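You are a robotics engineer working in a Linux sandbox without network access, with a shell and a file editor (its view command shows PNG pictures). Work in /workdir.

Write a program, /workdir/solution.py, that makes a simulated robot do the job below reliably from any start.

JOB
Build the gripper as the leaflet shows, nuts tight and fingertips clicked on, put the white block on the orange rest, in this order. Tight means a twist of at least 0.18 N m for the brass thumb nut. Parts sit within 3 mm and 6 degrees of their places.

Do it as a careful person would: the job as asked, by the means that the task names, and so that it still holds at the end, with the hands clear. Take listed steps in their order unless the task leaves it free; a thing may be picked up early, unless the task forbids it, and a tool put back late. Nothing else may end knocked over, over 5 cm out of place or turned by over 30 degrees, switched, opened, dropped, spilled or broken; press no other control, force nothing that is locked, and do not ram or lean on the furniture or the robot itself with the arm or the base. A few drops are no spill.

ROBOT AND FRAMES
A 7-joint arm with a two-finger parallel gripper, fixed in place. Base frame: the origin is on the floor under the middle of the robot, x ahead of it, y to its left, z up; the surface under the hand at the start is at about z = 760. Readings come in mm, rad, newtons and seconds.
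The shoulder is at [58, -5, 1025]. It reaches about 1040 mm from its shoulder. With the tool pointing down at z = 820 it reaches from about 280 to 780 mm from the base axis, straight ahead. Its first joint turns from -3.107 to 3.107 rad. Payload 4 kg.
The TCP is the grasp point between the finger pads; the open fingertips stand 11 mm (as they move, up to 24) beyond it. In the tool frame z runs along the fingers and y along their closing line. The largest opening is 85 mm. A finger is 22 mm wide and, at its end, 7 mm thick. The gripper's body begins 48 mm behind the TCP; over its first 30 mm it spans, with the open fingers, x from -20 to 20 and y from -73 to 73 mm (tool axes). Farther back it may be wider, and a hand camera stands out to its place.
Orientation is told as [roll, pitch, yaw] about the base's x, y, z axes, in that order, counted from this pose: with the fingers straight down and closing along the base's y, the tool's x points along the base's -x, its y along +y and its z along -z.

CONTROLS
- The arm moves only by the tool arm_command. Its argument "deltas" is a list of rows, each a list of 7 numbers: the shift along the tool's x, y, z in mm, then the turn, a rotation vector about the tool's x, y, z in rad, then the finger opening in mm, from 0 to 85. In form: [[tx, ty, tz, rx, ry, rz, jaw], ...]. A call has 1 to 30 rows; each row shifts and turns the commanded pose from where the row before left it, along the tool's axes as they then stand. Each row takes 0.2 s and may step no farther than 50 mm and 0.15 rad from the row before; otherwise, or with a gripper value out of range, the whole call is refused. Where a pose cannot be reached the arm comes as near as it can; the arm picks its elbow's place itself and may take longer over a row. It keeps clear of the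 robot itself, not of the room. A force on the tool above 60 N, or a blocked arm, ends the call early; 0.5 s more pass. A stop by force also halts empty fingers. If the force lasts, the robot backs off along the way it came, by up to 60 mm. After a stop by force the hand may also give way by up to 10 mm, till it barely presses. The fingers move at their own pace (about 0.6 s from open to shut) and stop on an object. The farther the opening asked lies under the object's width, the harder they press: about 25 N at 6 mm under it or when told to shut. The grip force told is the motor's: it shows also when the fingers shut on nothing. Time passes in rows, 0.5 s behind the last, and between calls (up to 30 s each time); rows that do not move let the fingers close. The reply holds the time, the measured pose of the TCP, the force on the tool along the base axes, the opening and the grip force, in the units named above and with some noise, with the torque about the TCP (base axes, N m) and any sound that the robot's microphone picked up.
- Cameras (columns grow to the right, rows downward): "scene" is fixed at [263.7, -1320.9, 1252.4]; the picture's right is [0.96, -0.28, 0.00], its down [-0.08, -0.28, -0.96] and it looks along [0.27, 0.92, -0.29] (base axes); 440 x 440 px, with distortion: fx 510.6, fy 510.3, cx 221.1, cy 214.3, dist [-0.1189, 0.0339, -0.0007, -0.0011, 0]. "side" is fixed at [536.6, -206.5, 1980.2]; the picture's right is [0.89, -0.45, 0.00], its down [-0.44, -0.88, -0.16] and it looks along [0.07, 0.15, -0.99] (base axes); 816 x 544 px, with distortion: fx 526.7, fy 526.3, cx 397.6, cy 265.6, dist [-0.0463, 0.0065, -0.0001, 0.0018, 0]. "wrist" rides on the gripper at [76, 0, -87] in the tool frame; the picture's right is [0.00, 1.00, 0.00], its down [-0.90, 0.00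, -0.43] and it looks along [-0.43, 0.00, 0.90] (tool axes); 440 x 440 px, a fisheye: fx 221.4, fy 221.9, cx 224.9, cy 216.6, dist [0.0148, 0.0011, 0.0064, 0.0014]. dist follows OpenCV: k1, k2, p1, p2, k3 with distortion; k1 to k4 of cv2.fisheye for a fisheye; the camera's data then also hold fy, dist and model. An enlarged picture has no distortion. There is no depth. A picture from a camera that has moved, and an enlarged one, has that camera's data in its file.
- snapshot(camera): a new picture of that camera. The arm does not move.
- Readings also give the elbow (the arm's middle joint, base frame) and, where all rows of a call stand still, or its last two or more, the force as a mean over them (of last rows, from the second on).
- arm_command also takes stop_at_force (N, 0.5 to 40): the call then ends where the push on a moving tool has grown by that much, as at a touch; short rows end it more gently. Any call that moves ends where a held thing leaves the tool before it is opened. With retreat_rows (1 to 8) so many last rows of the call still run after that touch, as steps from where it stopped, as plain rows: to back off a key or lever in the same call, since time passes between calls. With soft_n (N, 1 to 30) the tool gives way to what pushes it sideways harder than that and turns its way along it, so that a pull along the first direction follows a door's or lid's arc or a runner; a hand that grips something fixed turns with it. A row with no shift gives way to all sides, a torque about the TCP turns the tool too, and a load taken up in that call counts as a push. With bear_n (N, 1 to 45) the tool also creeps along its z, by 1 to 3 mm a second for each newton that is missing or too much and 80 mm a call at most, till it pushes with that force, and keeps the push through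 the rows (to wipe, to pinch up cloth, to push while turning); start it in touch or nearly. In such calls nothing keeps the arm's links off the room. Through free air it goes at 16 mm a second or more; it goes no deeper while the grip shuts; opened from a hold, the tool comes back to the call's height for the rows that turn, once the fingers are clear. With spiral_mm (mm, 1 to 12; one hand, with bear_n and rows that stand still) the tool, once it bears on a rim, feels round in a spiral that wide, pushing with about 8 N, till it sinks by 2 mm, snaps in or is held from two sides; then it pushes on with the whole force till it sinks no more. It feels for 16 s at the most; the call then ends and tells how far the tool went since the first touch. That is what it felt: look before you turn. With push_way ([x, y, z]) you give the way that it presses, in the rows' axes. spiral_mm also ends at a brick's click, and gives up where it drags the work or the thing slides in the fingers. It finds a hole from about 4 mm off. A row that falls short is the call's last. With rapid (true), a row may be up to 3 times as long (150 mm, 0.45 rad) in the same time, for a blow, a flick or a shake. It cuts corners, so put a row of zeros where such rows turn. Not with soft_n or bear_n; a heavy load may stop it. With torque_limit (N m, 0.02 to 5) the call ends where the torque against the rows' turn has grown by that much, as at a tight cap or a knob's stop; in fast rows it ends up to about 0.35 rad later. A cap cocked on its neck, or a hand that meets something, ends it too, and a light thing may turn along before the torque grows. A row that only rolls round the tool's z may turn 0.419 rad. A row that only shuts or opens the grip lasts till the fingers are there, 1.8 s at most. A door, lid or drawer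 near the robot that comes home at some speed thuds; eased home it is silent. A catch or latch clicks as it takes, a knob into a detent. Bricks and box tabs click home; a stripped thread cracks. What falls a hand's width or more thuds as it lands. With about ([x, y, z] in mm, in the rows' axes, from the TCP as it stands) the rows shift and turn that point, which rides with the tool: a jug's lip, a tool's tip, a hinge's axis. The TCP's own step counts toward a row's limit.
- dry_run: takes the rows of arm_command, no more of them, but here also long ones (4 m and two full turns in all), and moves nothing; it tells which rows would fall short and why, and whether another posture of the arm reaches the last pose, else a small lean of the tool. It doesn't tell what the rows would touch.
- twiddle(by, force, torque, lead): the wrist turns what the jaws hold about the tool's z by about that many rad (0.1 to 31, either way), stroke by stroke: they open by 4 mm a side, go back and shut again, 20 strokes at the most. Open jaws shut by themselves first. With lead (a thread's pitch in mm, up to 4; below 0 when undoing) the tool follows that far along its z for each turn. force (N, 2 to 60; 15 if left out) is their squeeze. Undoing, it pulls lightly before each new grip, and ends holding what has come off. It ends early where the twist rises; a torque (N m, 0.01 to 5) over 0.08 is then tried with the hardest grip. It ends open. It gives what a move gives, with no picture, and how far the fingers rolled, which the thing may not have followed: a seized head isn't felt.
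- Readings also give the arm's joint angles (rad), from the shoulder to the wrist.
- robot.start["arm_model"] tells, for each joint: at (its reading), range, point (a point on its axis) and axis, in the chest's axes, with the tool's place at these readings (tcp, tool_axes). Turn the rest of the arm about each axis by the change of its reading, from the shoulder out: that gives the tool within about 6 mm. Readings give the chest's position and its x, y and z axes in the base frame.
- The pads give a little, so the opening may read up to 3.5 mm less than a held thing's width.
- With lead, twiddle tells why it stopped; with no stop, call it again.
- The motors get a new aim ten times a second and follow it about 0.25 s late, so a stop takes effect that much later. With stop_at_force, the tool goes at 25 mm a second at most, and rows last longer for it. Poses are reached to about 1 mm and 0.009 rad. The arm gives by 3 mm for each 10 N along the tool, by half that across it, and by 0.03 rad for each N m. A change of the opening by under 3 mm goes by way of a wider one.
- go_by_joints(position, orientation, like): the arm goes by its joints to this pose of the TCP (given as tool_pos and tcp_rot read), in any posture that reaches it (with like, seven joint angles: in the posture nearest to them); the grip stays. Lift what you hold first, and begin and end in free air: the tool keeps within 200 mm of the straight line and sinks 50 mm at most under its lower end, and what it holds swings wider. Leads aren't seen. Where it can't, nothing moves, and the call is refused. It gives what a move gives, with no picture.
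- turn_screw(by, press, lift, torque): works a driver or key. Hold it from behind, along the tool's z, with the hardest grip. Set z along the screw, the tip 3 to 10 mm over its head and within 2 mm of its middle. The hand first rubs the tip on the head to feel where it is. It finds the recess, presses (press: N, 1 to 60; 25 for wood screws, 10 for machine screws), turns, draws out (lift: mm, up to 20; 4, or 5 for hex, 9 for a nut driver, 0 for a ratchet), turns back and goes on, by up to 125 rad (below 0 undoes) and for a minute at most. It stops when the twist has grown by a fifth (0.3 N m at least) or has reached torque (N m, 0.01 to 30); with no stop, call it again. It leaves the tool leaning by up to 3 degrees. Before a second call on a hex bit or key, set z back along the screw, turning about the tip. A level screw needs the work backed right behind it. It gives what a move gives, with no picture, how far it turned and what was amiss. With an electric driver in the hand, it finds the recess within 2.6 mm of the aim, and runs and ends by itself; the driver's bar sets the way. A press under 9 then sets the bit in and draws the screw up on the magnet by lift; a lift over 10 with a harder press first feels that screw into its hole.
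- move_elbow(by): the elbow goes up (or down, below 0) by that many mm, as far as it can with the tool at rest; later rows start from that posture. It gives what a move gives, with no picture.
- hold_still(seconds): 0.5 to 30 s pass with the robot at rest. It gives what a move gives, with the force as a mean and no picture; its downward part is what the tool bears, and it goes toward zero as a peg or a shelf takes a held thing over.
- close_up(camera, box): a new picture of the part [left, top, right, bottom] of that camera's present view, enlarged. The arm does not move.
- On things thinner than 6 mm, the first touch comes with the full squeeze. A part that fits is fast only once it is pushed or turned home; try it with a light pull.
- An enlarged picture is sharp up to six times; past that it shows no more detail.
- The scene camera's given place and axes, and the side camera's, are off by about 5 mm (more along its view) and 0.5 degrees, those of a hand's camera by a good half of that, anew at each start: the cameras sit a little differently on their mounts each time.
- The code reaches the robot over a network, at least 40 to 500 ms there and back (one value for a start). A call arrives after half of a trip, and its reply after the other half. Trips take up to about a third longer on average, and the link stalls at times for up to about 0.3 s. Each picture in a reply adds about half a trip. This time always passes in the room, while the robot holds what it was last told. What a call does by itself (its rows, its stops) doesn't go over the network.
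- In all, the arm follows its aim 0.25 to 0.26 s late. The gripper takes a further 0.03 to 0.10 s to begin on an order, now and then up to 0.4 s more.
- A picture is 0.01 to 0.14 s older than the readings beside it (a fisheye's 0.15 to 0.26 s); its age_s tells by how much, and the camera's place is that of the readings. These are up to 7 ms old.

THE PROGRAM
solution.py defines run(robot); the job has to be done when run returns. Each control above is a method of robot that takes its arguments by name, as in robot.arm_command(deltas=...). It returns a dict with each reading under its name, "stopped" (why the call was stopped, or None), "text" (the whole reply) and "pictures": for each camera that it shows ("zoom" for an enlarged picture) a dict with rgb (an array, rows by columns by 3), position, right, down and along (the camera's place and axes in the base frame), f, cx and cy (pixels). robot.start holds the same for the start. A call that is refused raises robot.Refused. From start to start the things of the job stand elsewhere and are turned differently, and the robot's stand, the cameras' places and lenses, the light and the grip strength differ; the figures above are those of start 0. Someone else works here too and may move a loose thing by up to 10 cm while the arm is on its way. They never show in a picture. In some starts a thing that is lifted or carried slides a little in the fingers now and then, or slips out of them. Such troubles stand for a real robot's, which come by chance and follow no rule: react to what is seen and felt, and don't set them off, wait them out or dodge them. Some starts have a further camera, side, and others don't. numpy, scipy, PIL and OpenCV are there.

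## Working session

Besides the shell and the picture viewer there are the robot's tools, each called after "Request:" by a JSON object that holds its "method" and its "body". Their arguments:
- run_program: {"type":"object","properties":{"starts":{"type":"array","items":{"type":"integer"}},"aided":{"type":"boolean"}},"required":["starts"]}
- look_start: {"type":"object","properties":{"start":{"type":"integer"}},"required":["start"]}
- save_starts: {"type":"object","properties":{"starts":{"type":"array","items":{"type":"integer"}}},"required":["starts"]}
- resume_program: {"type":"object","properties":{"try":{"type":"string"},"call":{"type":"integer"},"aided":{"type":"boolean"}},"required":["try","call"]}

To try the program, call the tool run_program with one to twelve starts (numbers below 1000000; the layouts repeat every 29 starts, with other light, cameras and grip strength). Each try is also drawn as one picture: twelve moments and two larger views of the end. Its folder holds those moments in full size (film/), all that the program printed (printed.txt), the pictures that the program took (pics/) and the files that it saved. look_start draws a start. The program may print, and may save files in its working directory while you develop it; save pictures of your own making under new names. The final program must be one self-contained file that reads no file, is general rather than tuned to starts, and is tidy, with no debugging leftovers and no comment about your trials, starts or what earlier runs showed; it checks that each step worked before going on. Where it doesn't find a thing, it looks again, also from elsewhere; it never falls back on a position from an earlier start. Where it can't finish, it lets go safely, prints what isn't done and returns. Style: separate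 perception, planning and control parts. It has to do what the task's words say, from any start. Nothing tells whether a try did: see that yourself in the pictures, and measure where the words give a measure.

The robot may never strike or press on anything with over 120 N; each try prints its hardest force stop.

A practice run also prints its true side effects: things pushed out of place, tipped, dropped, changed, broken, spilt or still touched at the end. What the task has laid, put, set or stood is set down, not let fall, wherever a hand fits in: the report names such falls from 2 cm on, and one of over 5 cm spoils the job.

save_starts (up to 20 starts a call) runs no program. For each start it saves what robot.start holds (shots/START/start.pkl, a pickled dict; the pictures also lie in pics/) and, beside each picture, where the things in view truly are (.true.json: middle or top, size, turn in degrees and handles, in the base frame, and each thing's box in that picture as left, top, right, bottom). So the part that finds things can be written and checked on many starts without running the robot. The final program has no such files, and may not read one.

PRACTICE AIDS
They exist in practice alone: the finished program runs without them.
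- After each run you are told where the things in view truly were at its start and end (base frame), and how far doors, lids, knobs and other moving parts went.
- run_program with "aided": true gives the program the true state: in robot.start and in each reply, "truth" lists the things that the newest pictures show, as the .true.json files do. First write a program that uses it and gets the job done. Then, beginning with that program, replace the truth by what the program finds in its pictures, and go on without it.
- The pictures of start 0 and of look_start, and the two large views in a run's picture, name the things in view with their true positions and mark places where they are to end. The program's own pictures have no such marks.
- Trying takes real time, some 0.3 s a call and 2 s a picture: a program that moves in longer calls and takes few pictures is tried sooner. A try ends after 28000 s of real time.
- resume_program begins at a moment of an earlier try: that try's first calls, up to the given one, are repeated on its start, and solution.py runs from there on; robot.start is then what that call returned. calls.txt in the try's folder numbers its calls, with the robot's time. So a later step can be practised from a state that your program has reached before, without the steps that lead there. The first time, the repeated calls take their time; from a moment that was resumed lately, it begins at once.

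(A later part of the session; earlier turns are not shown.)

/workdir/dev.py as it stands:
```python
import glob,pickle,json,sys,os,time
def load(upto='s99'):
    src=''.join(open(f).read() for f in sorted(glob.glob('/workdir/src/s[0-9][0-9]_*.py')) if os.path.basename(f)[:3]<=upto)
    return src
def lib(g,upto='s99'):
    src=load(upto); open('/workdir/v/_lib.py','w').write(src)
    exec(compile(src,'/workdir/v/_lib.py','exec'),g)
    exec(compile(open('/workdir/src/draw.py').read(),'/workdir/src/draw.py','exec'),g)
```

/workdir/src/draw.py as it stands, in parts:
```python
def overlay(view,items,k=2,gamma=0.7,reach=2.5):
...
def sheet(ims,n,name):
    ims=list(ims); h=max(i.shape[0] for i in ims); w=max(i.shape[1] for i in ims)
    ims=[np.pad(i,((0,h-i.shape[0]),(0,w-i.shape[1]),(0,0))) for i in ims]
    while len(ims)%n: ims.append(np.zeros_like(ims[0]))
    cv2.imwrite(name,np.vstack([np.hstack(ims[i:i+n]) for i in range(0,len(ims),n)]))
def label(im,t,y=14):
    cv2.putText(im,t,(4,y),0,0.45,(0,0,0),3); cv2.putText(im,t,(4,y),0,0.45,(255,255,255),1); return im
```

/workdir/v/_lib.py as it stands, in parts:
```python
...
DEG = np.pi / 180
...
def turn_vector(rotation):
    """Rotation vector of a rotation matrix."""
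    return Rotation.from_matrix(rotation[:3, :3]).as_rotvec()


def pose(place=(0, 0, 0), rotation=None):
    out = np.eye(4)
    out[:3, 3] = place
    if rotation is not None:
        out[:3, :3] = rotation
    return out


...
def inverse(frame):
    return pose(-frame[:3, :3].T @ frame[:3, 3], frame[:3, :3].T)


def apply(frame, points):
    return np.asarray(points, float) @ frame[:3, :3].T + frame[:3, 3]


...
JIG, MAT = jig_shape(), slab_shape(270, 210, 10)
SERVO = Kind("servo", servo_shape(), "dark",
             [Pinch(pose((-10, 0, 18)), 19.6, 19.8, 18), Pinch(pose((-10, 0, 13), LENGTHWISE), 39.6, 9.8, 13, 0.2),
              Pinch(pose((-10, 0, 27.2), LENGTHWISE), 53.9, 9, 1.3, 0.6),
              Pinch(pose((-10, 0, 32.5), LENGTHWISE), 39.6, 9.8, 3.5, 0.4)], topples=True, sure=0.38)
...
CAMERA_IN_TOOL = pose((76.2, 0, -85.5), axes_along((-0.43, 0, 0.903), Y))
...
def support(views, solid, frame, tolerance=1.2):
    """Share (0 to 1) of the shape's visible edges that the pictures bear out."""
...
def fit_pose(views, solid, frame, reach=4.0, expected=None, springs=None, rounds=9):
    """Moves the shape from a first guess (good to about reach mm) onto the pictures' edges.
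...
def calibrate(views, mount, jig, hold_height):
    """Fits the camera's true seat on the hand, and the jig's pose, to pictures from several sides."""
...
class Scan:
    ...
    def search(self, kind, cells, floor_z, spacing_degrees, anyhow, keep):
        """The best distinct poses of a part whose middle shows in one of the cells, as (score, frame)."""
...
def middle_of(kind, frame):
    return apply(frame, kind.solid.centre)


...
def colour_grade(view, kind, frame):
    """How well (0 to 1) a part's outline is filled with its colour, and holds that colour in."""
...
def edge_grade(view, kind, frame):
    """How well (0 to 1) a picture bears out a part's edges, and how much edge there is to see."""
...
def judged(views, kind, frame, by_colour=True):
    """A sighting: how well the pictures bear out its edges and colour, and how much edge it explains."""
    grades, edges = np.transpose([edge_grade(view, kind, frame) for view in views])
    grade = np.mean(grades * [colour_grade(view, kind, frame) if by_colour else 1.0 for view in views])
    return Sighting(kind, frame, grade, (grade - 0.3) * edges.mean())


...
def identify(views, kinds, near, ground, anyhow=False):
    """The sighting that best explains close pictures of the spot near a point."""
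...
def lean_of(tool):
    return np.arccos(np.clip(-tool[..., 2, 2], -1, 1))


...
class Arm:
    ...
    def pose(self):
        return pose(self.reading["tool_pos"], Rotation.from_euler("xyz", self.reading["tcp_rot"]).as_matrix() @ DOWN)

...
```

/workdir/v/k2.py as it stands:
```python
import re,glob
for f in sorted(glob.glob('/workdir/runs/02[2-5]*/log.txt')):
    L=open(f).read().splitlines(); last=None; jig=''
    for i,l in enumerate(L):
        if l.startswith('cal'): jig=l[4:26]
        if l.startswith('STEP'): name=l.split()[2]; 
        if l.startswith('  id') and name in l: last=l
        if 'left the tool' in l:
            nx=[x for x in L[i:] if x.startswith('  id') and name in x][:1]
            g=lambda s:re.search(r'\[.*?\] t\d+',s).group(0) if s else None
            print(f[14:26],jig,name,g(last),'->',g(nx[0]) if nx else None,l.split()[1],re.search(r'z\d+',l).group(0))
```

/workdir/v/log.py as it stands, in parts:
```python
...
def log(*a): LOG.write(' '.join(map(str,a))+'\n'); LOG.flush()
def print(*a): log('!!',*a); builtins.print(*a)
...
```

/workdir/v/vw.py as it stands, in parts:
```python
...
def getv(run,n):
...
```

View /workdir/v/a.png

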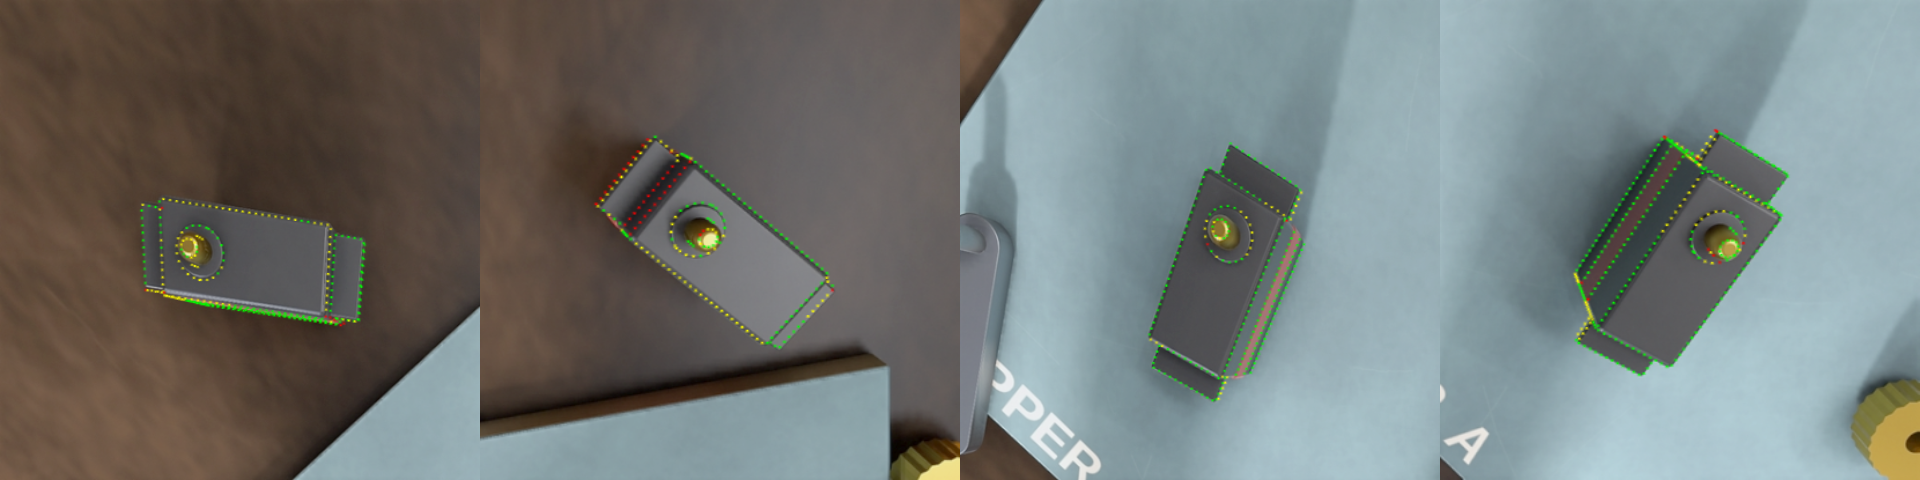

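```bash
cd /workdir; cat > v/k4.py <<'E'
from vw import *
run='027_start28'
vs=[getv(run,n) for n in range(2,7)]; v=getv(run,17); jig=v.B.jig.copy(); mount=v.S['mount']
print(mount[:3,3],turn_vector(mount)/DEG)
for pre in (0,1):
    j=jig.copy(); dz=j[2,3]-760.1; j[2,3]=760.1
    m=pose(CAMERA_IN_TOOL[2,:3]*dz*pre)@mount
    m,j=calibrate(vs,m,j,True); print(pre,m[:3,3],turn_vector(m)/DEG,j[:3,3],[round(float(support([x],JIG,j)),2) for x in vs])
    m,j=calibrate(vs,m,j,False); print(' free',m[:3,3],j[:3,3],[round(float(support([x],JIG,j)),2) for x in vs])
print([round(float(lean_of(x.tool)/DEG)) for x in vs])
ims=[]
for s in (28,26,21):
    for c in ('side',):
        f='shots/%d/pics/000_%s.png'%(s,c)
        if os.path.exists(f): ims.append(label(cv2.cvtColor(cv2.imread(f),cv2.COLOR_BGR2RGB),str(s)))
print(len(ims)); sheet(ims[:2],2,'v/a.png')
E
./py v/k4.py; grep -h "^cal" runs/02[57]*/log.txt | awk '{print $0}' | cut -c1-56 | paste - - | cut -c5-120
```

```text
[-0.4  3.6  1.7] [-0.1 -0.3  0.3]
0 [-0.3 -0.3 10. ] [-0.1 -0.3  0.3] [503.2  93.2 760.1] [0.68, 0.65, 0.68, 0.76, 0.66]
 free [-0.3  3.6  1.7] [503.2  93.2 769.4] [0.69, 0.67, 0.68, 0.76, 0.66]
1 [-0.3 -0.3 10. ] [-0.1 -0.3  0.3] [503.2  93.2 760.1] [0.68, 0.65, 0.68, 0.76, 0.66]
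 free [-0.4  3.6  1.7] [503.1  93.2 769.4] [0.68, 0.65, 0.7, 0.76, 0.66]
[0, 0, 0, 0, 0]
3
[ 497.7   32.9  759.7] -89.07 [ 2.1  3.8  1.9] [0.69	cal [ 497.7   32.9  760.3] -89.06 [ 2.1  4.1  1.4] [0.69
[ 461.6   33.7  759. ] -93.43 [-1.3 -1.5 -0.7] [0.65	cal [ 461.6   33.7  760.2] -93.43 [-1.3 -1.  -1.7] [0.65
[ 564.6   39.5  758.6] -90.01 [ 0.3 -2.9 -1.4] [0.66	cal [ 564.6   39.5  760.3] -90.01 [ 0.3 -2.2 -2.9] [0.66
[ 412.4   73.8  757.6] -88.22 [-0.5  2.6  1.2] [0.7,	cal [ 412.4   73.8  760.3] -88.22 [-0.5  3.7 -1.2] [0.7,
[ 414.7   90.4  757.5] -90.07 [-1.3 -2.6 -1.2] [0.71	cal [ 414.7   90.4  760.3] -90.09 [-1.2 -1.4 -3.6] [0.71
[ 465.2  137.1  759.8] -91.30 [ 0.9 -1.6 -0.8] [0.67	cal [ 465.2  137.1  760.1] -91.30 [ 0.9 -1.5 -1. ] [0.67
[ 521.8   46.   756.5] -92.26 [-0.7 -0.3 -0.2] [0.72	cal [ 521.8   46.   760.2] -92.26 [-0.7  1.3 -3.5] [0.72
[ 466.    77.1  757.3] -93.61 [ 2.3 -0.  -0. ] [0.65	cal [ 466.    77.1  760.4] -93.61 [ 2.3  1.2 -2.7] [0.65
[ 559.4   73.2  755.4] -91.09 [ 0.3 -0.5 -0.2] [0.68	cal [ 559.4   73.2  760.3] -91.10 [ 0.4  1.5 -4.5] [0.68
[ 419.4  204.   760.5] -91.10 [-3.3  0.5  0.3] [0.66	cal [ 419.4  204.   760. ] -91.10 [-3.3  0.3  0.7] [0.66
[ 496.2   99.6  757.9] -91.24 [ 1.5  1.   0.5] [0.72	cal [ 496.2   99.6  760.2] -91.24 [ 1.5  2.  -1.5] [0.72
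[ 515.1  140.8  755.4] -90.07 [-0.4 -0.6 -0.3] [0.65	cal [ 515.1  140.8  760.1] -90.06 [-0.5  1.4 -4.4] [0.65
[ 465.3   90.4  757.9] -90.03 [-1.1  0.6  0.3] [0.69	cal [ 465.3   90.4  760.3] -90.03 [-1.1  1.6 -1.9] [0.69
[ 514.7  140.6  752.8] -90.04 [-2.7 -0.7 -0.3] [0.72	cal [ 514.7  140.6  760.1] -90.04 [-2.7  2.3 -6.8] [0.72
[ 414.7   90.4  757.5] -90.06 [-1.3 -2.6 -1.2] [0.67	cal [ 414.7   90.4  760.1] -90.06 [-1.3 -1.6 -3.5] [0.67
[ 465.2  137.1  759.6] -91.31 [ 1.  -1.5 -0.7] [0.67	cal [ 465.2  137.1  760.1] -91.31 [ 1.  -1.3 -1.1] [0.67
[ 447.4   91.5  758.2] -94.44 [ 3.  -0.5 -0.2] [0.68	cal [ 447.4   91.5  760.2] -94.44 [ 3.   0.3 -2. ] [0.68
[ 465.3   39.5  752.3] -90.04 [-1.8 -2.9 -1.3] [0.68	cal [ 465.3   39.5  760.3] -90.04 [-1.8  0.4 -8.4] [0.69
[ 564.5   90.5  754.4] -89.96 [-1.  -0.2 -0.1] [0.68	cal [ 564.5   90.5  760.1] -89.96 [-1.   2.2 -5.1] [0.68
[ 518.7   77.5  757.8] -95.52 [-1.2  1.4  0.7] [0.65	cal [ 518.7   77.5  760.2] -95.51 [-1.3  2.4 -1.4] [0.65
[ 414.5   89.7  760.7] -90.07 [-0.9  1.6  0.7] [0.69	cal [ 414.5   89.7  760.2] -90.07 [-0.9  1.4  1.2] [0.7,
[ 429.9  133.5  756.6] -88.24 [ 0.9 -1.  -0.5] [0.7,	cal [ 429.9  133.5  760.2] -88.26 [ 0.9  0.4 -3.7] [0.68
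[ 503.1   93.2  769.4] -87.84 [-0.4  3.6  1.7] [0.69	cal [ 503.1   93.2  769.4] -87.84 [-0.4  3.6  1.7] [0.7,
[ 515.1  140.8  755.3] -90.04 [-0.4 -0.6 -0.3] [0.63	cal [ 515.1  140.8  760.3] -90.02 [-0.4  1.5 -4.7] [0.66
```

View /workdir/v/a.png

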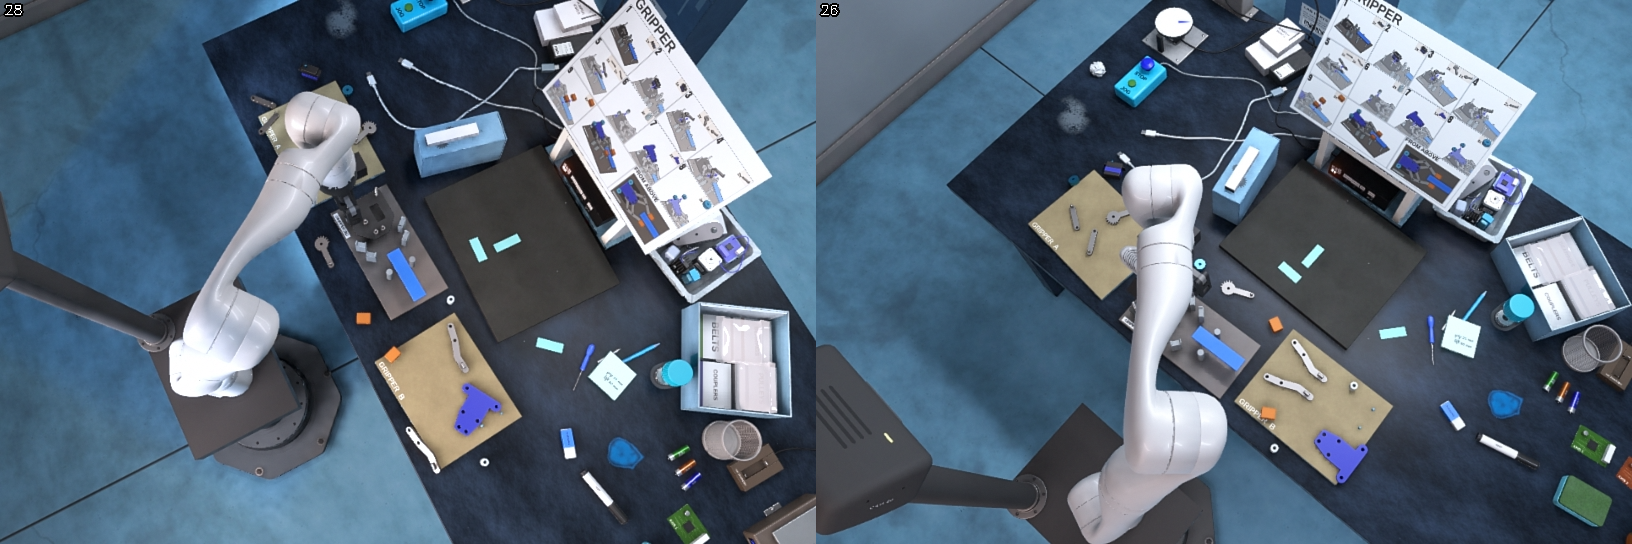

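```bash
cd /workdir; grep "^survey" runs/027_start26/log.txt | head -2 | sed 's/.*; //' | cut -c1-100; awk '/STEP 4/,0' runs/027_start26/log.txt | grep -v "^survey" | grep -v "id v.* g0.[012]" | sed -n 1,32p | cut -c1-190; echo; awk '/STEP 11/,0' runs/027_start6/log.txt | grep -v "^survey" | sed -n 1,26p | cut -c1-190;  awk '/STEP 10/,/STEP 11/' runs/027_start6/log.txt | grep -v "^survey" | tail -5 | cut -c1-190
```

```text
white block 0.80 [array([ 196. ,   76. ,  230.1])]
white block 0.80 [array([ 196. ,   76. ,  230.1])]
STEP 4 link call 369 clock 688 real 1107 cpu 101
  to_seat 1.3(g0.8 s0.0 e0.5) w13 o24/20 lean 0/0 1s
  confirm v84 d[-0.  0. -0.] r[ 0.  -0.  -0.1] err[ 0.4 -0.2  0.7] tilt0
  took w12.5 g29
   #378 go_by_j {} z893.2 F [-0.1  0.9  0.5] Tz -0.02 w0.0 g23 the held thing left the tool; the commanded pose is now the measured one 
!! Setback in fitting the link: the arm was stopped on its way.
  inspect v86 g0.14 d[ 0.7 -0.9 -0. ] r[-0.  -0.   1.7] err[-54.6  -2.4  -0.3] tilt0
  id v94 right finger g0.79 [ 473. -111.  779.] t0 err[ 0.2 -0.1  0.5] tilt0 2s
  id v116 left finger g0.74 [ 548. -111.  779.] t0 err[ 0.6 -0.   0.5] tilt0 2s
  id v118 right finger g0.78 [ 473. -111.  779.] t0 err[ 0.2 -0.3  0.5] tilt0 3s
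  id v152 left finger g0.79 [ 548. -111.  779.] t0 err[ 0.6 -0.2  0.5] tilt0 3s
  id v154 right finger g0.77 [ 473. -111.  779.] t0 err[ 0.2 -0.1  0.5] tilt0 3s
!! Setback in fitting the link: there is no place to look from.
  id v180 left finger g0.79 [ 548. -111.  779.] t0 err[ 0.5 -0.2  0.5] tilt0 2s
  id v182 right finger g0.80 [ 473. -111.  779.] t0 err[ 0.2 -0.1  0.5] tilt0 2s
  id v216 left finger g0.78 [ 548. -111.  779.] t0 err[ 0.7  0.   0.5] tilt0 3s
  id v218 right finger g0.79 [ 473. -111.  779.] t0 err[ 0.4 -0.1  0.5] tilt0 3s
!! Setback in fitting the link: there is no place to look from.
  id v244 link g0.32 [ 385.  264.  767.] t64 err[-71.3 109.4 -55.8] tilt0 2s
  id v250 left finger g0.78 [ 547. -111.  779.] t0 err[ 0.4 -0.2  0.5] tilt0 2s
  id v252 right finger g0.78 [ 473. -111.  779.] t0 err[ 0.2 -0.2  0.5] tilt0 2s
  id v278 left finger g0.78 [ 548. -111.  779.] t0 err[ 0.7 -0.2  0.5] tilt0 1s
  id v280 right finger g0.77 [ 473. -111.  779.] t0 err[ 0.3 -0.3  0.5] tilt0 2s
!! Setback in fitting the link: there is no place to look from.
  id v312 left finger g0.78 [ 548. -111.  779.] t0 err[ 0.6 -0.3  0.5] tilt0 2s
  id v314 right finger g0.78 [ 473. -111.  779.] t0 err[ 0.2 -0.1  0.5] tilt0 2s
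  id v344 left finger g0.79 [ 547. -111.  779.] t0 err[ 0.4 -0.2  0.5] tilt0 2s
  id v346 right finger g0.78 [ 473. -111.  779.] t0 err[ 0.4 -0.2  0.5] tilt0 2s
!! Setback in fitting the link: there is no place to look from.
  id v376 right finger g0.78 [ 473. -111.  779.] t0 err[ 0.2 -0.1  0.5] tilt0 1s
  id v378 left finger g0.76 [ 548. -111.  779.] t0 err[ 0.6 -0.2  0.5] tilt0 1s
  id v412 left finger g0.33 [451. -11. 770.] t78 err[-22.1 100.1  -8. ] tilt0 3s

STEP 11 thumb nut call 660 clock 1427 real 2178 cpu 160
  id v154 thumb nut g0.72 [ 490.  386.  778.] t0 err[-0.   0.6  0.8] tilt0 1s
  to_seat 0.0(g0.0 s0.0 e0.0) w26 o36/32 lean 0/0 0s
  confirm v156 d[ 0.2 -0.1  0. ] r[-0.  0. -0.] err[-0.   0.8  0.8] tilt0
  took w25.9 g42
   #675 go_by_j {} z893.2 F [ 0.7  0.2 -0.3] Tz 0.01 w9.4 g0 the held thing left the tool; the commanded pose is now the measured one 
!! Setback in fitting the thumb nut: the arm was stopped on its way.
  id v158 thumb nut g0.64 [ 439.  375.  773.] t0 err[-0.2  0.6 -3.5] tilt180 1s
  to_seat 0.1(g0.1 s0.0 e0.0) w26 o36/32 lean 0/0 0s
  confirm v160 d[ 0.6 -0.   0. ] r[ 0.   0.  -0.2] err[-0.7  1.  -3.5] tilt180
  took w25.4 g43
  hand v161 g0.57 d [ 0.4 -0.1  0.3] r [ 0.  0.  0.] err[ 0.1 -0.  -4.1] tilt180 aim d[ 0.7  0.  -0.4] r[-0.3 -0.   0.2]
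  steer [-0.2 -0.2  0. ]
  slide [-0.1 -0.7 -1.6] F [-0.6 -0.3 -0.4]
  hand v162 g0.54 d [ 0. -0.  0.] r [-0.  -0.1 -0. ] err[ 0.3 -0.2 -4.4] tilt180 aim d[-0.1  0.1 -0.1] r[-0.3 -0.   0.2]
  inspect v163 g0.30 d[-0.2  0.3  0. ] r[ 0.   0.  -0.9] err[ 0.5  0.   6.3] tilt180
!! Setback in fitting the thumb nut: it does not sit right.
  inspect v166 g0.62 d[-0.6  0.2 -3.5] r[ 0.2  0.4 -5.5] err[ 0.3  0.4 -3.7] tilt180
  to_seat 0.0(g0.0 s0.0 e0.0) w26 o36/32 lean 0/0 0s
  confirm v168 d[-0.2 -0.1 -0. ] r[-0.   0.   0.2] err[ 0.2  0.6 -3.7] tilt180
  took w25.2 g42
  hand v169 g0.54 d [-0.2 -0.1  0.1] r [ 0.   0.1 -0. ] err[ 0.5  1.  -3.3] tilt180 aim d[ 0.2  0.4 -0. ] r[-0.1  0.1 -0. ]
  steer [ 0.3  0.6 -0.2]
   #733 arm_com {'stop_at_force': 5} z869.3 F [ 0.4 -1.   0.7] Tz 0.03 w25.2 g43 stopped in row 9: FORCE; 
  slide [-0.3 -0.2 -2.7] F [-0.3 -0.4 -0.5]
  hand v170 g0.56 d [-0.1 -0.   0.1] r [ 0.  0. -0.] err[ 0.3  0.4 -3.3] tilt180 aim d[ 0.3  0.2  0.1] r[-0.1  0.2 -0. ]
  slide [-0.4 -0.6 -1.2] F [ 1.1 -0.8  0. ]
  hand v149 g0.74 d [-0.1 -0.  -0. ] r [ 0.  -0.1 -0. ] err[-0.8  1.4 -1.1] tilt0 aim d[-0.6  0.2 -0. ] r[ 0.3 -0.3 -0.2]
  inspect v150 g0.72 d[-0.   0.1  0. ] r[-0.  -0.   0.5] err[ 0.2  0.8  0.3] tilt0
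  inspect v152 g0.76 d[-0.  -0.1  6.7] r[ 0.3  0.1 -4.4] err[ 0.   0.8  0.5] tilt0
STEP 11 thumb nut call 660 clock 1427 real 2178 cpu 160
```

```bash
cd /workdir; sed -i 's/02\[2-5\]/027/' v/k2.py; python v/k2.py; awk '/STEP 3/,/STEP 4/' runs/027_start26/log.txt | grep "id v" | cut -c1-100; sed -n '372,379p' runs/027_start26/calls.txt | tr '\n' ';'; N=4 ./py v/vw.py 027_start26 85r 86r 87r; cp v/a.png v/b.png; N=4 ./py v/vw.py 027_start26 85r 86r 87r 027_start6:158r 027_start6:159r 027_start6:154r 027_start6:155r 027_start6:163r
```

```text
027_start13/ [ 465.3   90.4  760.3] spacer [349. -77. 771.] t0 -> [ 327. -210.  780.] t0 go_by_j z896
027_start16/ [ 465.2  137.1  760.1] spacer [ 453. -109.  780.] t0 -> [ 453. -110.  780.] t1 go_by_j z890
027_start16/ [ 465.2  137.1  760.1] thumb [ 543.  367.  773.] t90 -> [ 415.  468.  778.] t0 go_by_j z895
027_start16/ [ 465.2  137.1  760.1] fingertip [ 387. -337.  771.] t90 -> [ 301. -228.  768.] t0 go_by_j z897
027_start23/ [ 564.5   90.5  760.1] link [ 583.  278.  781.] t0 -> [ 584.  260.  778.] t17 arm_com z833
027_start23/ [ 564.5   90.5  760.1] link [ 583.  278.  781.] t0 -> [ 584.  260.  778.] t17 arm_com z833
027_start23/ [ 564.5   90.5  760.1] link [ 523.  226.  775.] t74 -> [ 538.  294.  781.] t0 go_by_j z905
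027_start23/ [ 564.5   90.5  760.1] fingertip [ 469.  393.  778.] t0 -> [ 604. -299.  778.] t0 go_by_j z881
027_start24/ [ 518.7   77.5  760.2] spacer [ 481. -166.  779.] t0 -> [ 351. -293.  770.] t0 go_by_j z869
027_start24/ [ 518.7   77.5  760.2] fingertip [ 531.  460.  778.] t0 -> [ 583. -253.  779.] t0 go_by_j z883
027_start26/ [ 429.9  133.5  760.2] servo [ 483.  400.  793.] t0 -> [ 480.  309.  775.] t112 go_by_j z917
027_start26/ [ 429.9  133.5  760.2] link [ 468.  527.  781.] t0 -> [382. -81. 781.] t13 go_by_j z893
027_start6/l [ 515.1  140.8  760.3] servo [ 521. -112.  780.] t90 -> [ 520. -113.  780.] t90 arm_com z828
027_start6/l [ 515.1  140.8  760.3] left [ 520. -113.  779.] t0 -> [ 520. -114.  779.] t0 arm_com z831
027_start6/l [ 515.1  140.8  760.3] thumb [ 490.  386.  778.] t0 -> [ 439.  375.  773.] t0 go_by_j z893
  id v77 link g0.74 [ 468.  527.  781.] t0 err[ 0.4 -0.2  0.7] tilt0 1s
372 699.4 s close_up;373 702.9 s arm_command;374 704.0 s arm_command;375 705.2 s arm_command;376 706.6 s arm_command;377 707.7 s arm_command;378 715.5 s go_by_joints;379 716.6 s hold_still;
```

View /workdir/v/a.png

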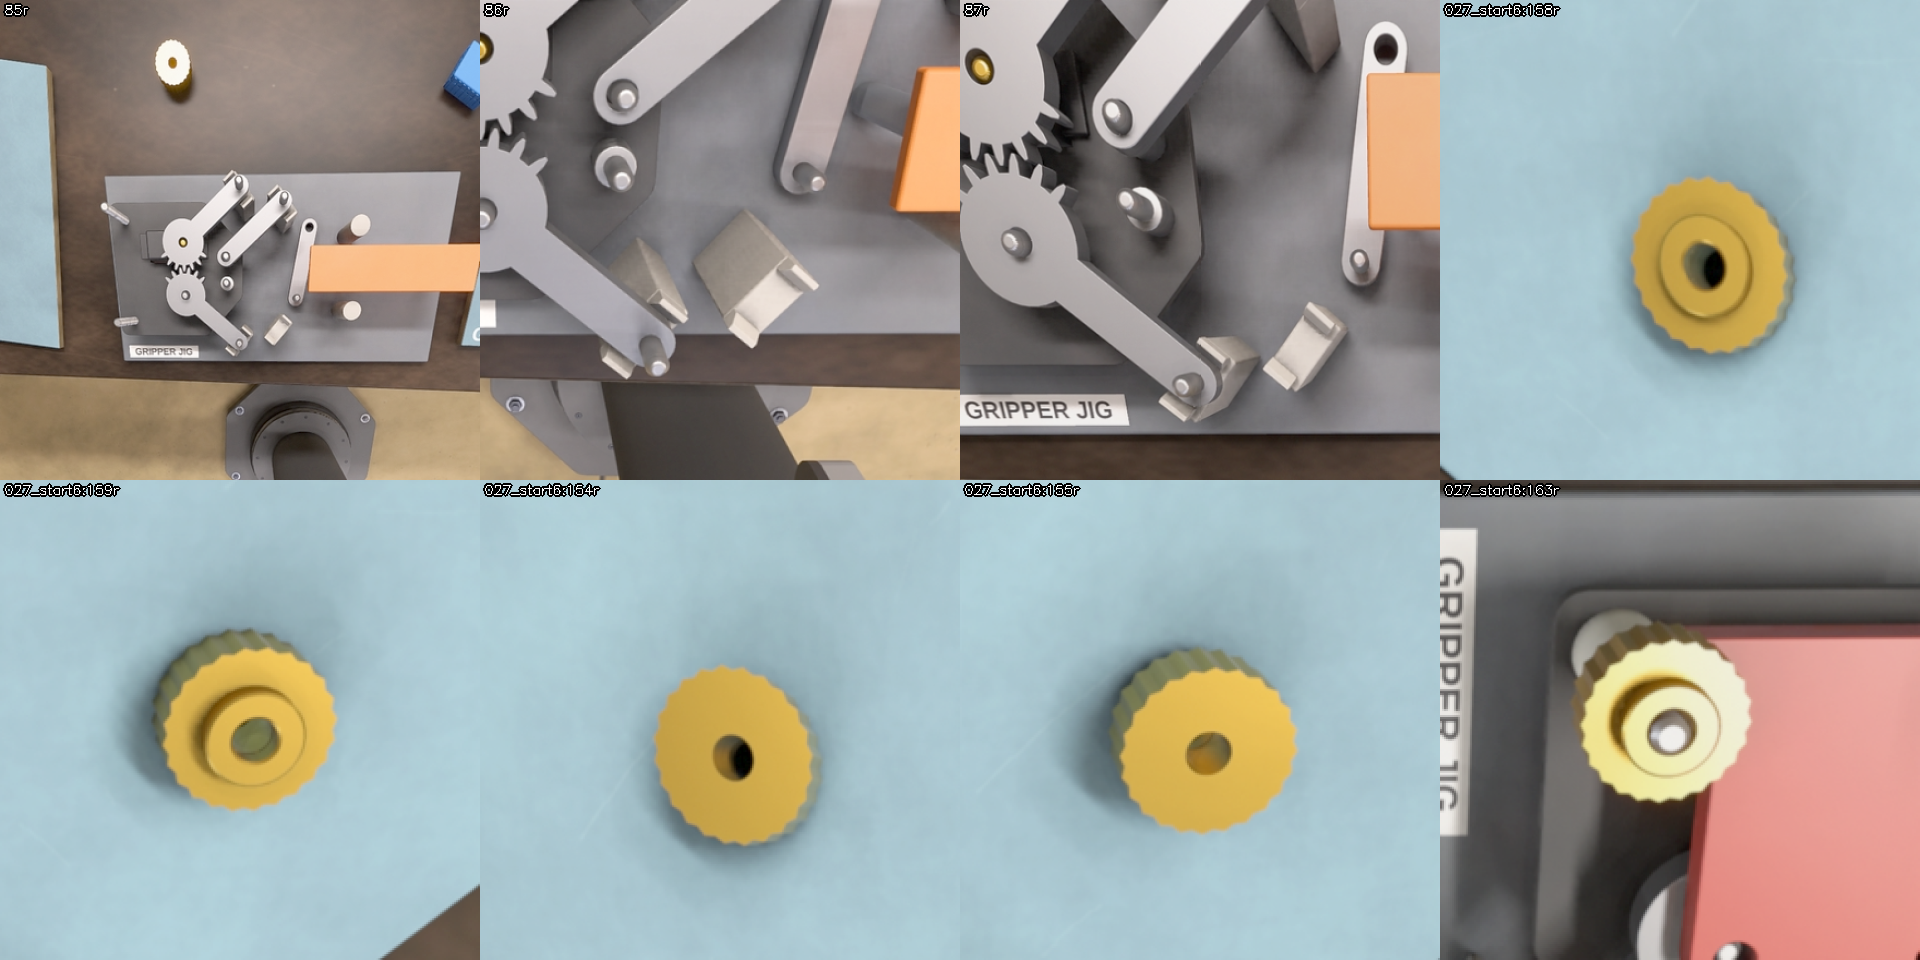

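```bash
cd /workdir; awk '/STEP 0/,/STEP 1 /' runs/027_start21/log.txt | grep -v "^survey" | grep "id v\|to_mat\|confirm" | sed -n '1,4p;15,19p' | cut -c1-120; awk '/STEP 3/,/STEP 5/' runs/027_start14/log.txt | grep -B3 "no longer" | cut -c1-120;  awk '/STEP 14/,0' runs/027_start24/log.txt | grep -B5 -A3 "sit right" | cut -c1-170; grep -B3 "no longer" runs/027_start15/log.txt runs/027_start24/log.txt -h | cut -c1-120; N=4 ./py v/vw.py 027_start21 $(grep "id v.*servo" runs/027_start21/log.txt | head -1 | sed 's/.*id v\([0-9]*\).*/\1/' | awk '{print $1, $1+1, $1+2, $1+3}')
```

```text
  id v17 servo g0.53 [ 578.  266.  770.] t90 err[ 0.2 -0.4  0.1] tilt90 3s
  id v19 link g0.15 [ 548.  312.  759.] t83 err[157.5 -73.1 -21.1] tilt0 3s
  to_mat 0.4(g0.4 s0.0 e0.0) w40 o51/47 lean 0/0 3s
  confirm v21 d[-0.  -0.   0.6] r[ 0.   0.1  0. ] err[ 0.7 -0.7  0. ] tilt90
  id v55 servo g0.52 [ 633. -171.  801.] t1 err[ 0.6 -0.3  1. ] tilt0 1s
  confirm v57 d[ 0.   0.1  0. ] r[ 0.  -0.   0.4] err[ 0.6 -0.2  1. ] tilt0
STEP 4 link call 216 clock 425 real 768 cpu 89
  id v57 link g0.57 [ 569.  519.  781.] t0 err[ 0.1  0.9  0.6] tilt0 1s
  to_seat 1.7(g0.8 s0.6 e0.3) w13 o24/20 lean 0/0 0s
!! Setback in fitting the link: it is no longer where it was seen.
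--
  id v75 link g0.19 [ 320. -248.  778.] t90 err[-221.9 -407.9  -45.1] tilt0 2s
  id v77 link g0.50 [ 471.  523.  781.] t0 err[-0.3  0.6  0.6] tilt0 2s
  to_seat 1.3(g0.8 s0.0 e0.5) w13 o24/20 lean 0/0 1s
!! Setback in fitting the link: it is no longer where it was seen.
  steer [ 0.1  0.1 -0.4]
  slide [ 0.7 -0.2  0.1] F [-0.6  0.2  2.9]
  hand v163 g0.89 d [ 0.   0.  -0.5] r [ 0.   0.5 -0.2] err[ 0.8 -0.9  0.5] tiltNone aim d[-0.7  1.  -1.2] r[ 0.  -0.1  0.1]
  inspect v164 g0.82 d[ 0.6  2.6  0. ] r[ 0.   0.  -2.2] err[ 0.3 -1.   0.2] tiltNone
  misfit 0.89
!! Setback in fitting the white block: it does not sit right.
  inspect v167 g0.82 d[ 0.4  2.3  0. ] r[ 0.   0.  -2.3] err[ 0.1 -0.7  0.2] tiltNone
  to_seat 0.1(g0.1 s0.0 e0.0) w24 o36/32 lean 0/0 1s
  confirm v169 d[-0.3  0.1  0. ] r[-0.   0.   0.1] err[ 0.2 -0.5  0.2] tiltNone
   #392 arm_com {'stop_at_force': 2.5} z798.7 F [-0.4 -0.3 -0.2] Tz -0.01 w14.6 g41 stopped in row 12: FORCE 
  id v94 right finger g0.74 [ 338.  360.  778.] t0 err[-0.9  0.5  0.5] tilt0 2s
  to_seat 0.7(g0.6 s0.0 e0.1) w15 o26/22 lean 0/0 0s
!! Setback in fitting the right finger: it is no longer where it was seen.
--
STEP 11 thumb nut call 505 clock 951 real 1666 cpu 135
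  id v116 thumb nut g0.67 [ 534.  401.  778.] t0 err[ 0.3 -0.8  0.7] tilt0 2s
  to_seat 0.0(g0.0 s0.0 e0.0) w26 o36/32 lean 0/0 0s
!! Setback in fitting the thumb nut: it is no longer where it was seen.
```

View /workdir/v/a.png

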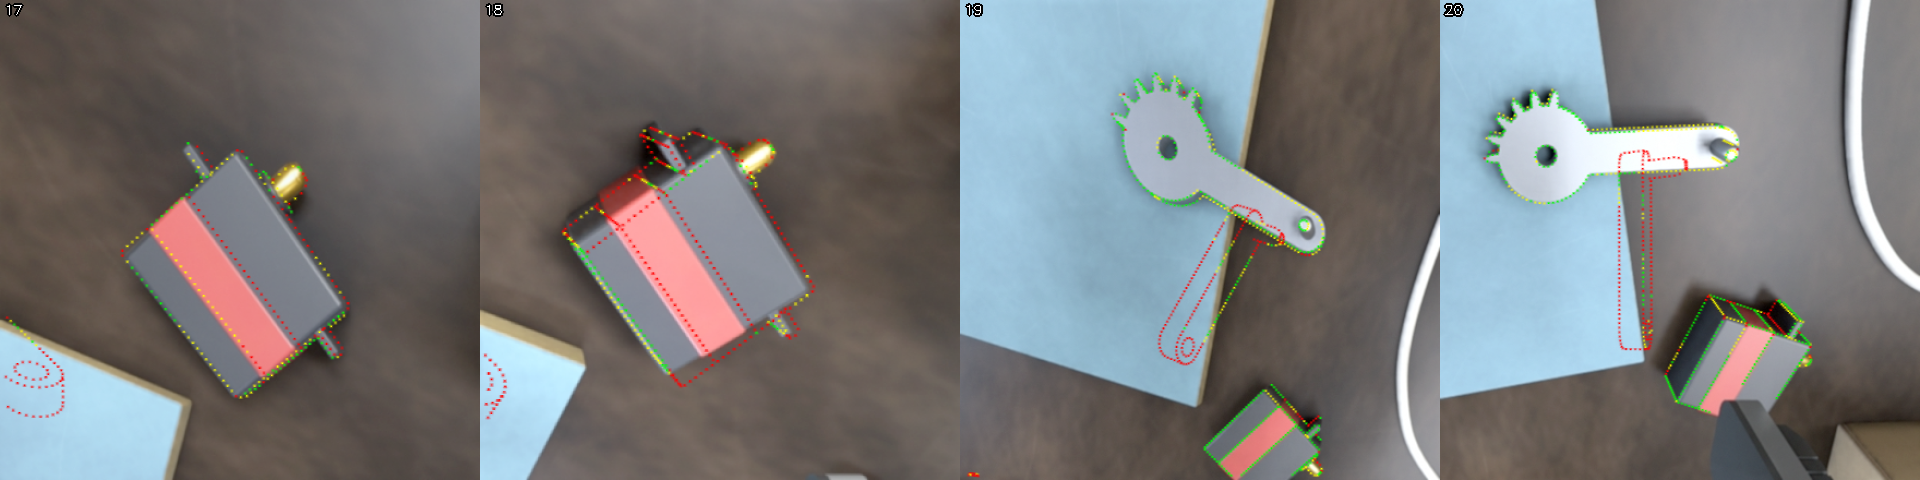

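```bash
cd /workdir; awk '/STEP 0/,/STEP 1 /' runs/027_start21/log.txt | grep -v "^survey" | sed -n '7,22p' | cut -c1-130; cat > v/k5.py <<'E'
from vw import *
import re
L=open('runs/027_start21/log.txt').read().splitlines()
ns=[int(re.search(r'v(\d+)',l).group(1)) for l in L if l.startswith('  id') and 'servo' in l]
print(ns)
ims=[]
for n in ns[2:4]:
    vs=[getv('027_start21',n),getv('027_start21',n+1)]; v=getv('027_start21',n+2)
    t=[t for t in v.truth if 'servo' in t['name']][0]
    r=identify(vs,[SERVO],np.array(t['centre'],float),vs[0].B.ground)
    f=fit_pose([v],SERVO.solid,r.frame,2.5,springs=np.diag([3, 3, 300] + [3e6, 3e6, 1e3]))
    print(r.grade,judged([v],SERVO,f).grade,edge_grade(v,SERVO,f),colour_grade(v,SERVO,f),middle_of(SERVO,f)-middle_of(SERVO,r.frame))
    ims+=[cv2.resize(overlay(x,[(SERVO.solid,g)],k=1),(480,480)) for x,g in ((vs[0],r.frame),(v,f))]
sheet(ims,4,'v/a.png')
E
./py v/k5.py
```

```text
  took w40.1 g36
  hand v22 g0.60 d [ 0.2  0.2  0.1] r [-0.  -0.4 -0.4] err[ 0.2 -0.7 -0.1] tilt90 aim d[-0.3  0.8  0. ] r[-0.1 -0.1 -0.1]
   #80 arm_com {'stop_at_force': 2.5} z810.9 F [ 0.8  0.1  0.3] Tz -0.02 w40.1 g36 stopped in row 4: FORCE; 
  id v23 servo g0.49 [ 631. -169.  787.] t91 err[ 0.7 -0.1  0.1] tilt90 2s
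  to_seat None
  to_mat 1.8(g0.7 s0.6 e0.6) w54 o65/61 lean 46/45 1s
  confirm v25 d[ 0.6 -0.   2.1] r[-0.  -0.2 -0. ] err[ 1.3 -2.2 -0. ] tilt90
  took w54.0 g36
  hand v26 g0.60 d [-2.8  0.3  2.6] r [ 0.1  1.5  0.4] err[ 0.7  1.2 -2.1] tilt1 aim d[-1.5 -0.9  1.9] r[-0.3  0.   0. ]
   #103 arm_com {'stop_at_force': 2.5} z817.4 F [ 0.3 -0.3  0.7] Tz 0.01 w54.0 g36 stopped in row 4: FORCE; 
  id v27 servo g0.44 [ 633. -171.  799.] t3 err[ 0.7 -0.2 -0.5] tilt0 2s
  to_seat 0.4(g-0.0 s0.0 e0.4) w20 o31/27 lean 3/0 2s
!! Setback in fitting the servo: it is no longer where it was seen.
  id v31 servo g0.48 [ 633. -171.  799.] t2 err[ 0.6 -0.2 -0.6] tilt0 1s
  to_seat 0.4(g-0.0 s0.0 e0.4) w20 o31/27 lean 2/0 1s
!! Setback in fitting the servo: it is no longer where it was seen.
[17, 23, 27, 31, 35, 39, 43, 47, 51, 55]
0.4430088978843452 0.23031254593006154 (np.float64(0.46062509186012307), np.float64(271.78434920634925)) 0.5 [ 0.2 -0.3 -0. ]
0.47670185504673607 0.22983593006158728 (np.float64(0.45967186012317457), np.float64(272.73949783549784)) 0.5 [-0.2 -0.  -0. ]
```

View /workdir/v/a.png

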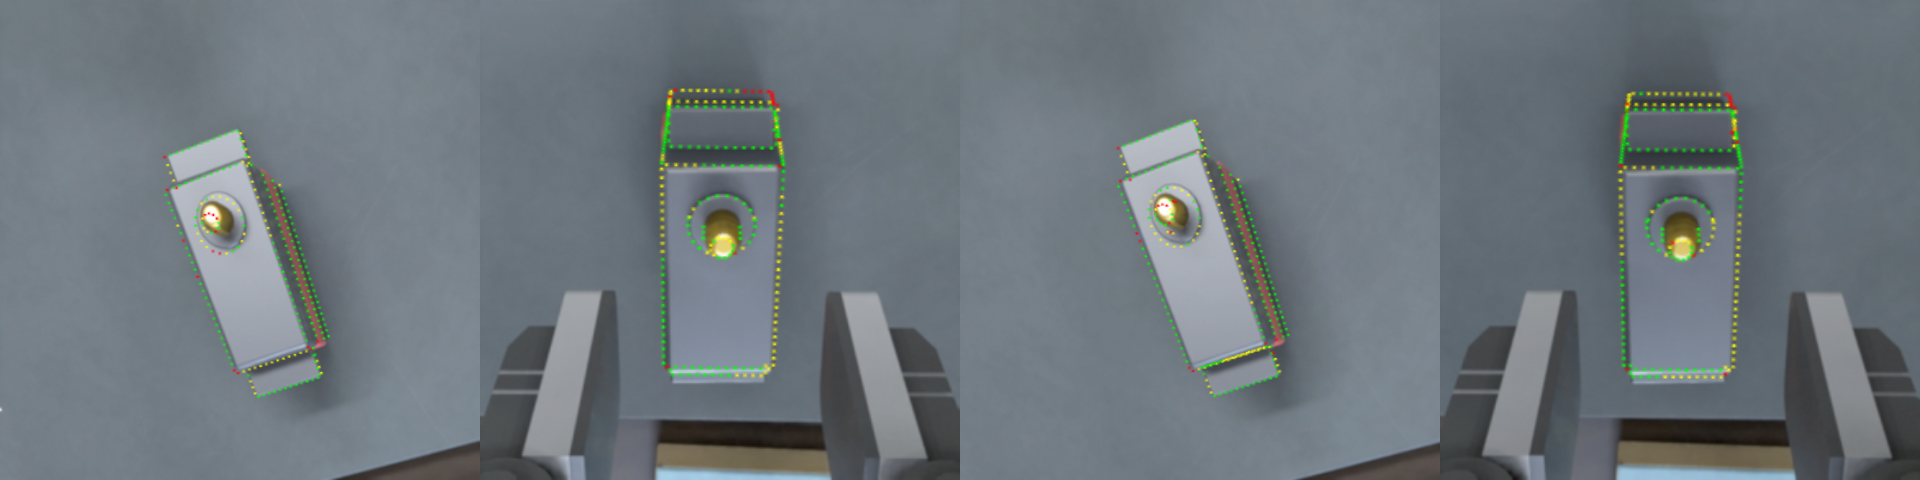

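```bash
cd /workdir; sed -n '/    def done/,$p' src/s10_solid.py; grep -n "def support" -A10 src/s20_view.py; cat > v/k6.py <<'E'
from vw import *
for run in sorted(glob.glob('runs/02[57]_*')):
    S=pickle.load(open(run+'/state0.pkl','rb')); J=inverse(S['jig'])
    m=[tuple(apply(J,f[:3,3])[:2].round().astype(int)) for h,f in S['slabs'] if h is None]
    c=[(tuple(apply(J,f[:3,3])[:2].round().astype(int)),tuple((h*(2,2,1)).round().astype(int))) for h,f in S['slabs'] if h is not None]
    print(run[5:].replace('_start','/'),str(m+c).replace('np.int64','').replace('(','').replace(')',''),end=' | ')
E
./py v/k6.py
```

```text
    def done(self):
        rows = np.vstack(self._rows)
        self.points, self.tangents, self.normals_a, self.normals_b = np.split(rows[:, :12], 4, axis=1)
        self.crease, self.weights = rows[:, 12] > 0, rows[:, 13]
        self.corners = np.vstack([at_height(outline, z) for outline, z0, z1 in self.pieces for z in (z0, z1)])
        self.low, self.high = self.corners.min(0), self.corners.max(0)
        self.centre = (self.low + self.high) / 2
        self.radius = float(np.linalg.norm(self.corners - self.centre, axis=1).max())
        return self

    def _inside(self, outline):
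        """The columns of the voxel grid that stand well inside an outline."""
        mask = np.zeros(np.ceil((self.high - self.low)[:2] / self.voxel).astype(int) + 3, np.uint8)
        cells = (outline - self.low[:2]) / self.voxel + 1
        cv2.fillPoly(mask, [np.round(cells[:, ::-1] * 16).astype(np.int32)], 1, shift=4)
        return cv2.erode(mask, np.ones((3, 3), np.uint8)) > 0

    @cached_property
    def grid(self):
        """Voxels that lie well inside the shape, with an empty border."""
        grid = np.zeros(np.ceil((self.high - self.low) / self.voxel).astype(int) + 3, bool)
        for outline, z0, z1 in self.pieces:
            first, last = (np.array([z0, z1]) - self.low[2]) / self.voxel + 1
            grid[self._inside(outline), int(np.ceil(first + 0.5)):int(np.floor(last + 0.5))] = True
        return grid

    @cached_property
    def skin(self):
        """Points all over the shape's surface."""
        patches, every = [], int(round(3 / self.voxel))
        for outline, z0, z1 in self.pieces:
            ring = np.vstack([spread_along(outline, self.spacing)[0], outline[:8]])
            patches += [at_height(ring, z) for z in np.linspace(z0, z1, int((z1 - z0) / 4) + 2)]
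            face = (np.argwhere(self._inside(outline)[::every, ::every]) * every - 1) * self.voxel + self.low[:2]
            patches += [at_height(face, z0), at_height(face, z1)]
        return np.vstack(patches)

    def contains(self, points):
        cells = np.clip(np.rint((points - self.low) / self.voxel + 1), 0, np.array(self.grid.shape) - 1).astype(int)
        return self.grid[cells[..., 0], cells[..., 1], cells[..., 2]]

    def hides(self, points, eye):
        """Which of the points (in the shape's frame) the shape hides from the eye."""
        rays = unit(eye - points) + 1e-9
        to_low, to_high = (self.low - points) / rays, (self.high - points) / rays
        enter = np.maximum(np.minimum(to_low, to_high).max(1), 2 * self.voxel)
        leave = np.minimum(np.maximum(to_low, to_high).min(1), np.linalg.norm(eye - points, axis=1))
        hidden = leave > enter
        if hidden.any():
            span = (leave - enter)[hidden]
            steps = enter[hidden, None] + span[:, None] * np.linspace(0, 1, int(min(60, span.max() / 1.2)) + 2)
            hidden[hidden] = self.contains(points[hidden, None] + steps[..., None] * rays[hidden, None]).any(1)
        return hidden

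    def edges_seen_from(self, eye):
        """Indices of the edge points that show from the eye, and which of them are outline."""
        rays = unit(eye - self.points)
        front_a = np.sum(self.normals_a * rays, axis=1) > 0
        front_b = np.sum(self.normals_b * rays, axis=1) > 0
        outline = front_a != front_b
        across = np.abs(np.sum(self.tangents * rays, axis=1)) < 0.96
        index = np.flatnonzero((outline | (front_a & front_b & self.crease)) & across)
        index = index[~self.hides(self.points[index], eye)]
        return index, outline[index]

126:def support(views, solid, frame, tolerance=1.2):
127-    """Share (0 to 1) of the shape's visible edges that the pictures bear out."""
128-    found = total = 0.0
129-    for view in views:
130-        matches = match_edges(view, solid, frame, 2 * tolerance)
131-        if matches is not None:
132-            found += np.sum(matches.weights * matches.strength * np.exp(-0.5 * (matches.offsets / tolerance) ** 2))
133-            total += matches.weights.sum()
134-    return found / total if total > 12 else 0.0
135-
136-
025/0 [-322, 38, 308, 27] | 025/10 [311, -12, -318, -50, -158, 245, 194, 72, 115] | 025/11 [-315, -34, 266, -45, -142, 212, 151, 81, 115] | 025/12 [320, -41, -372, -25, -136, 294, 196, 74, 115] | 025/15 [-315, -36, 326, -33, -127, 305, 196, 76, 115] | 025/16 [313, -28, -314, -47] | 025/17 [322, -30, -307, -55, -128, 214, 192, 74, 115] | 025/19 [305, -16, -316, -35, -163, 251, 192, 72, 115] | 025/20 [298, -24, -326, -30, -141, 256, 196, 76, 114] | 025/22 [330, -34, -300, -46, -131, 301, 196, 72, 115] | 025/4 [318, 4, -305, -22, -135, 275, 190, 72, 115] | 025/6 [314, -35, -315, -35, -131, 258, 196, 78, 115] | 027/13 [315, -35, -315, -35, -156, 281, 196, 74, 115] | 027/14 [315, -35, -315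, -35, -162, 244, 192, 76, 115] | 027/15 [-315, -36, 327, -51, -127, 303, 192, 76, 115] | 027/16 [313, -28, -314, -47, -134, 312, 197, 79, 115] | 027/18 [322, 13, -311, -41, -166, 230, 196, 74, 115] | 027/21 [223, 225, 325, -22, -358, -42, -141, 240, 172, 72, 115] | 027/23 [334, -36, -315, -35, -143, 228, 196, 78, 115] | 027/24 [309, 0, -321, -70, -151, 236, 196, 74, 115] | 027/25 [315, -35, -361, -33, -137, 283, 196, 72, 115] | 027/26 [-327, 58, 310, 42, -122, 371, 196, 76, 115] | 027/28 [-313, -11, 340, -69, -125, 258, 194, 76, 115] | 027/6 [315, -35, -315, -35, -131, 258, 196, 78, 115] | 
```

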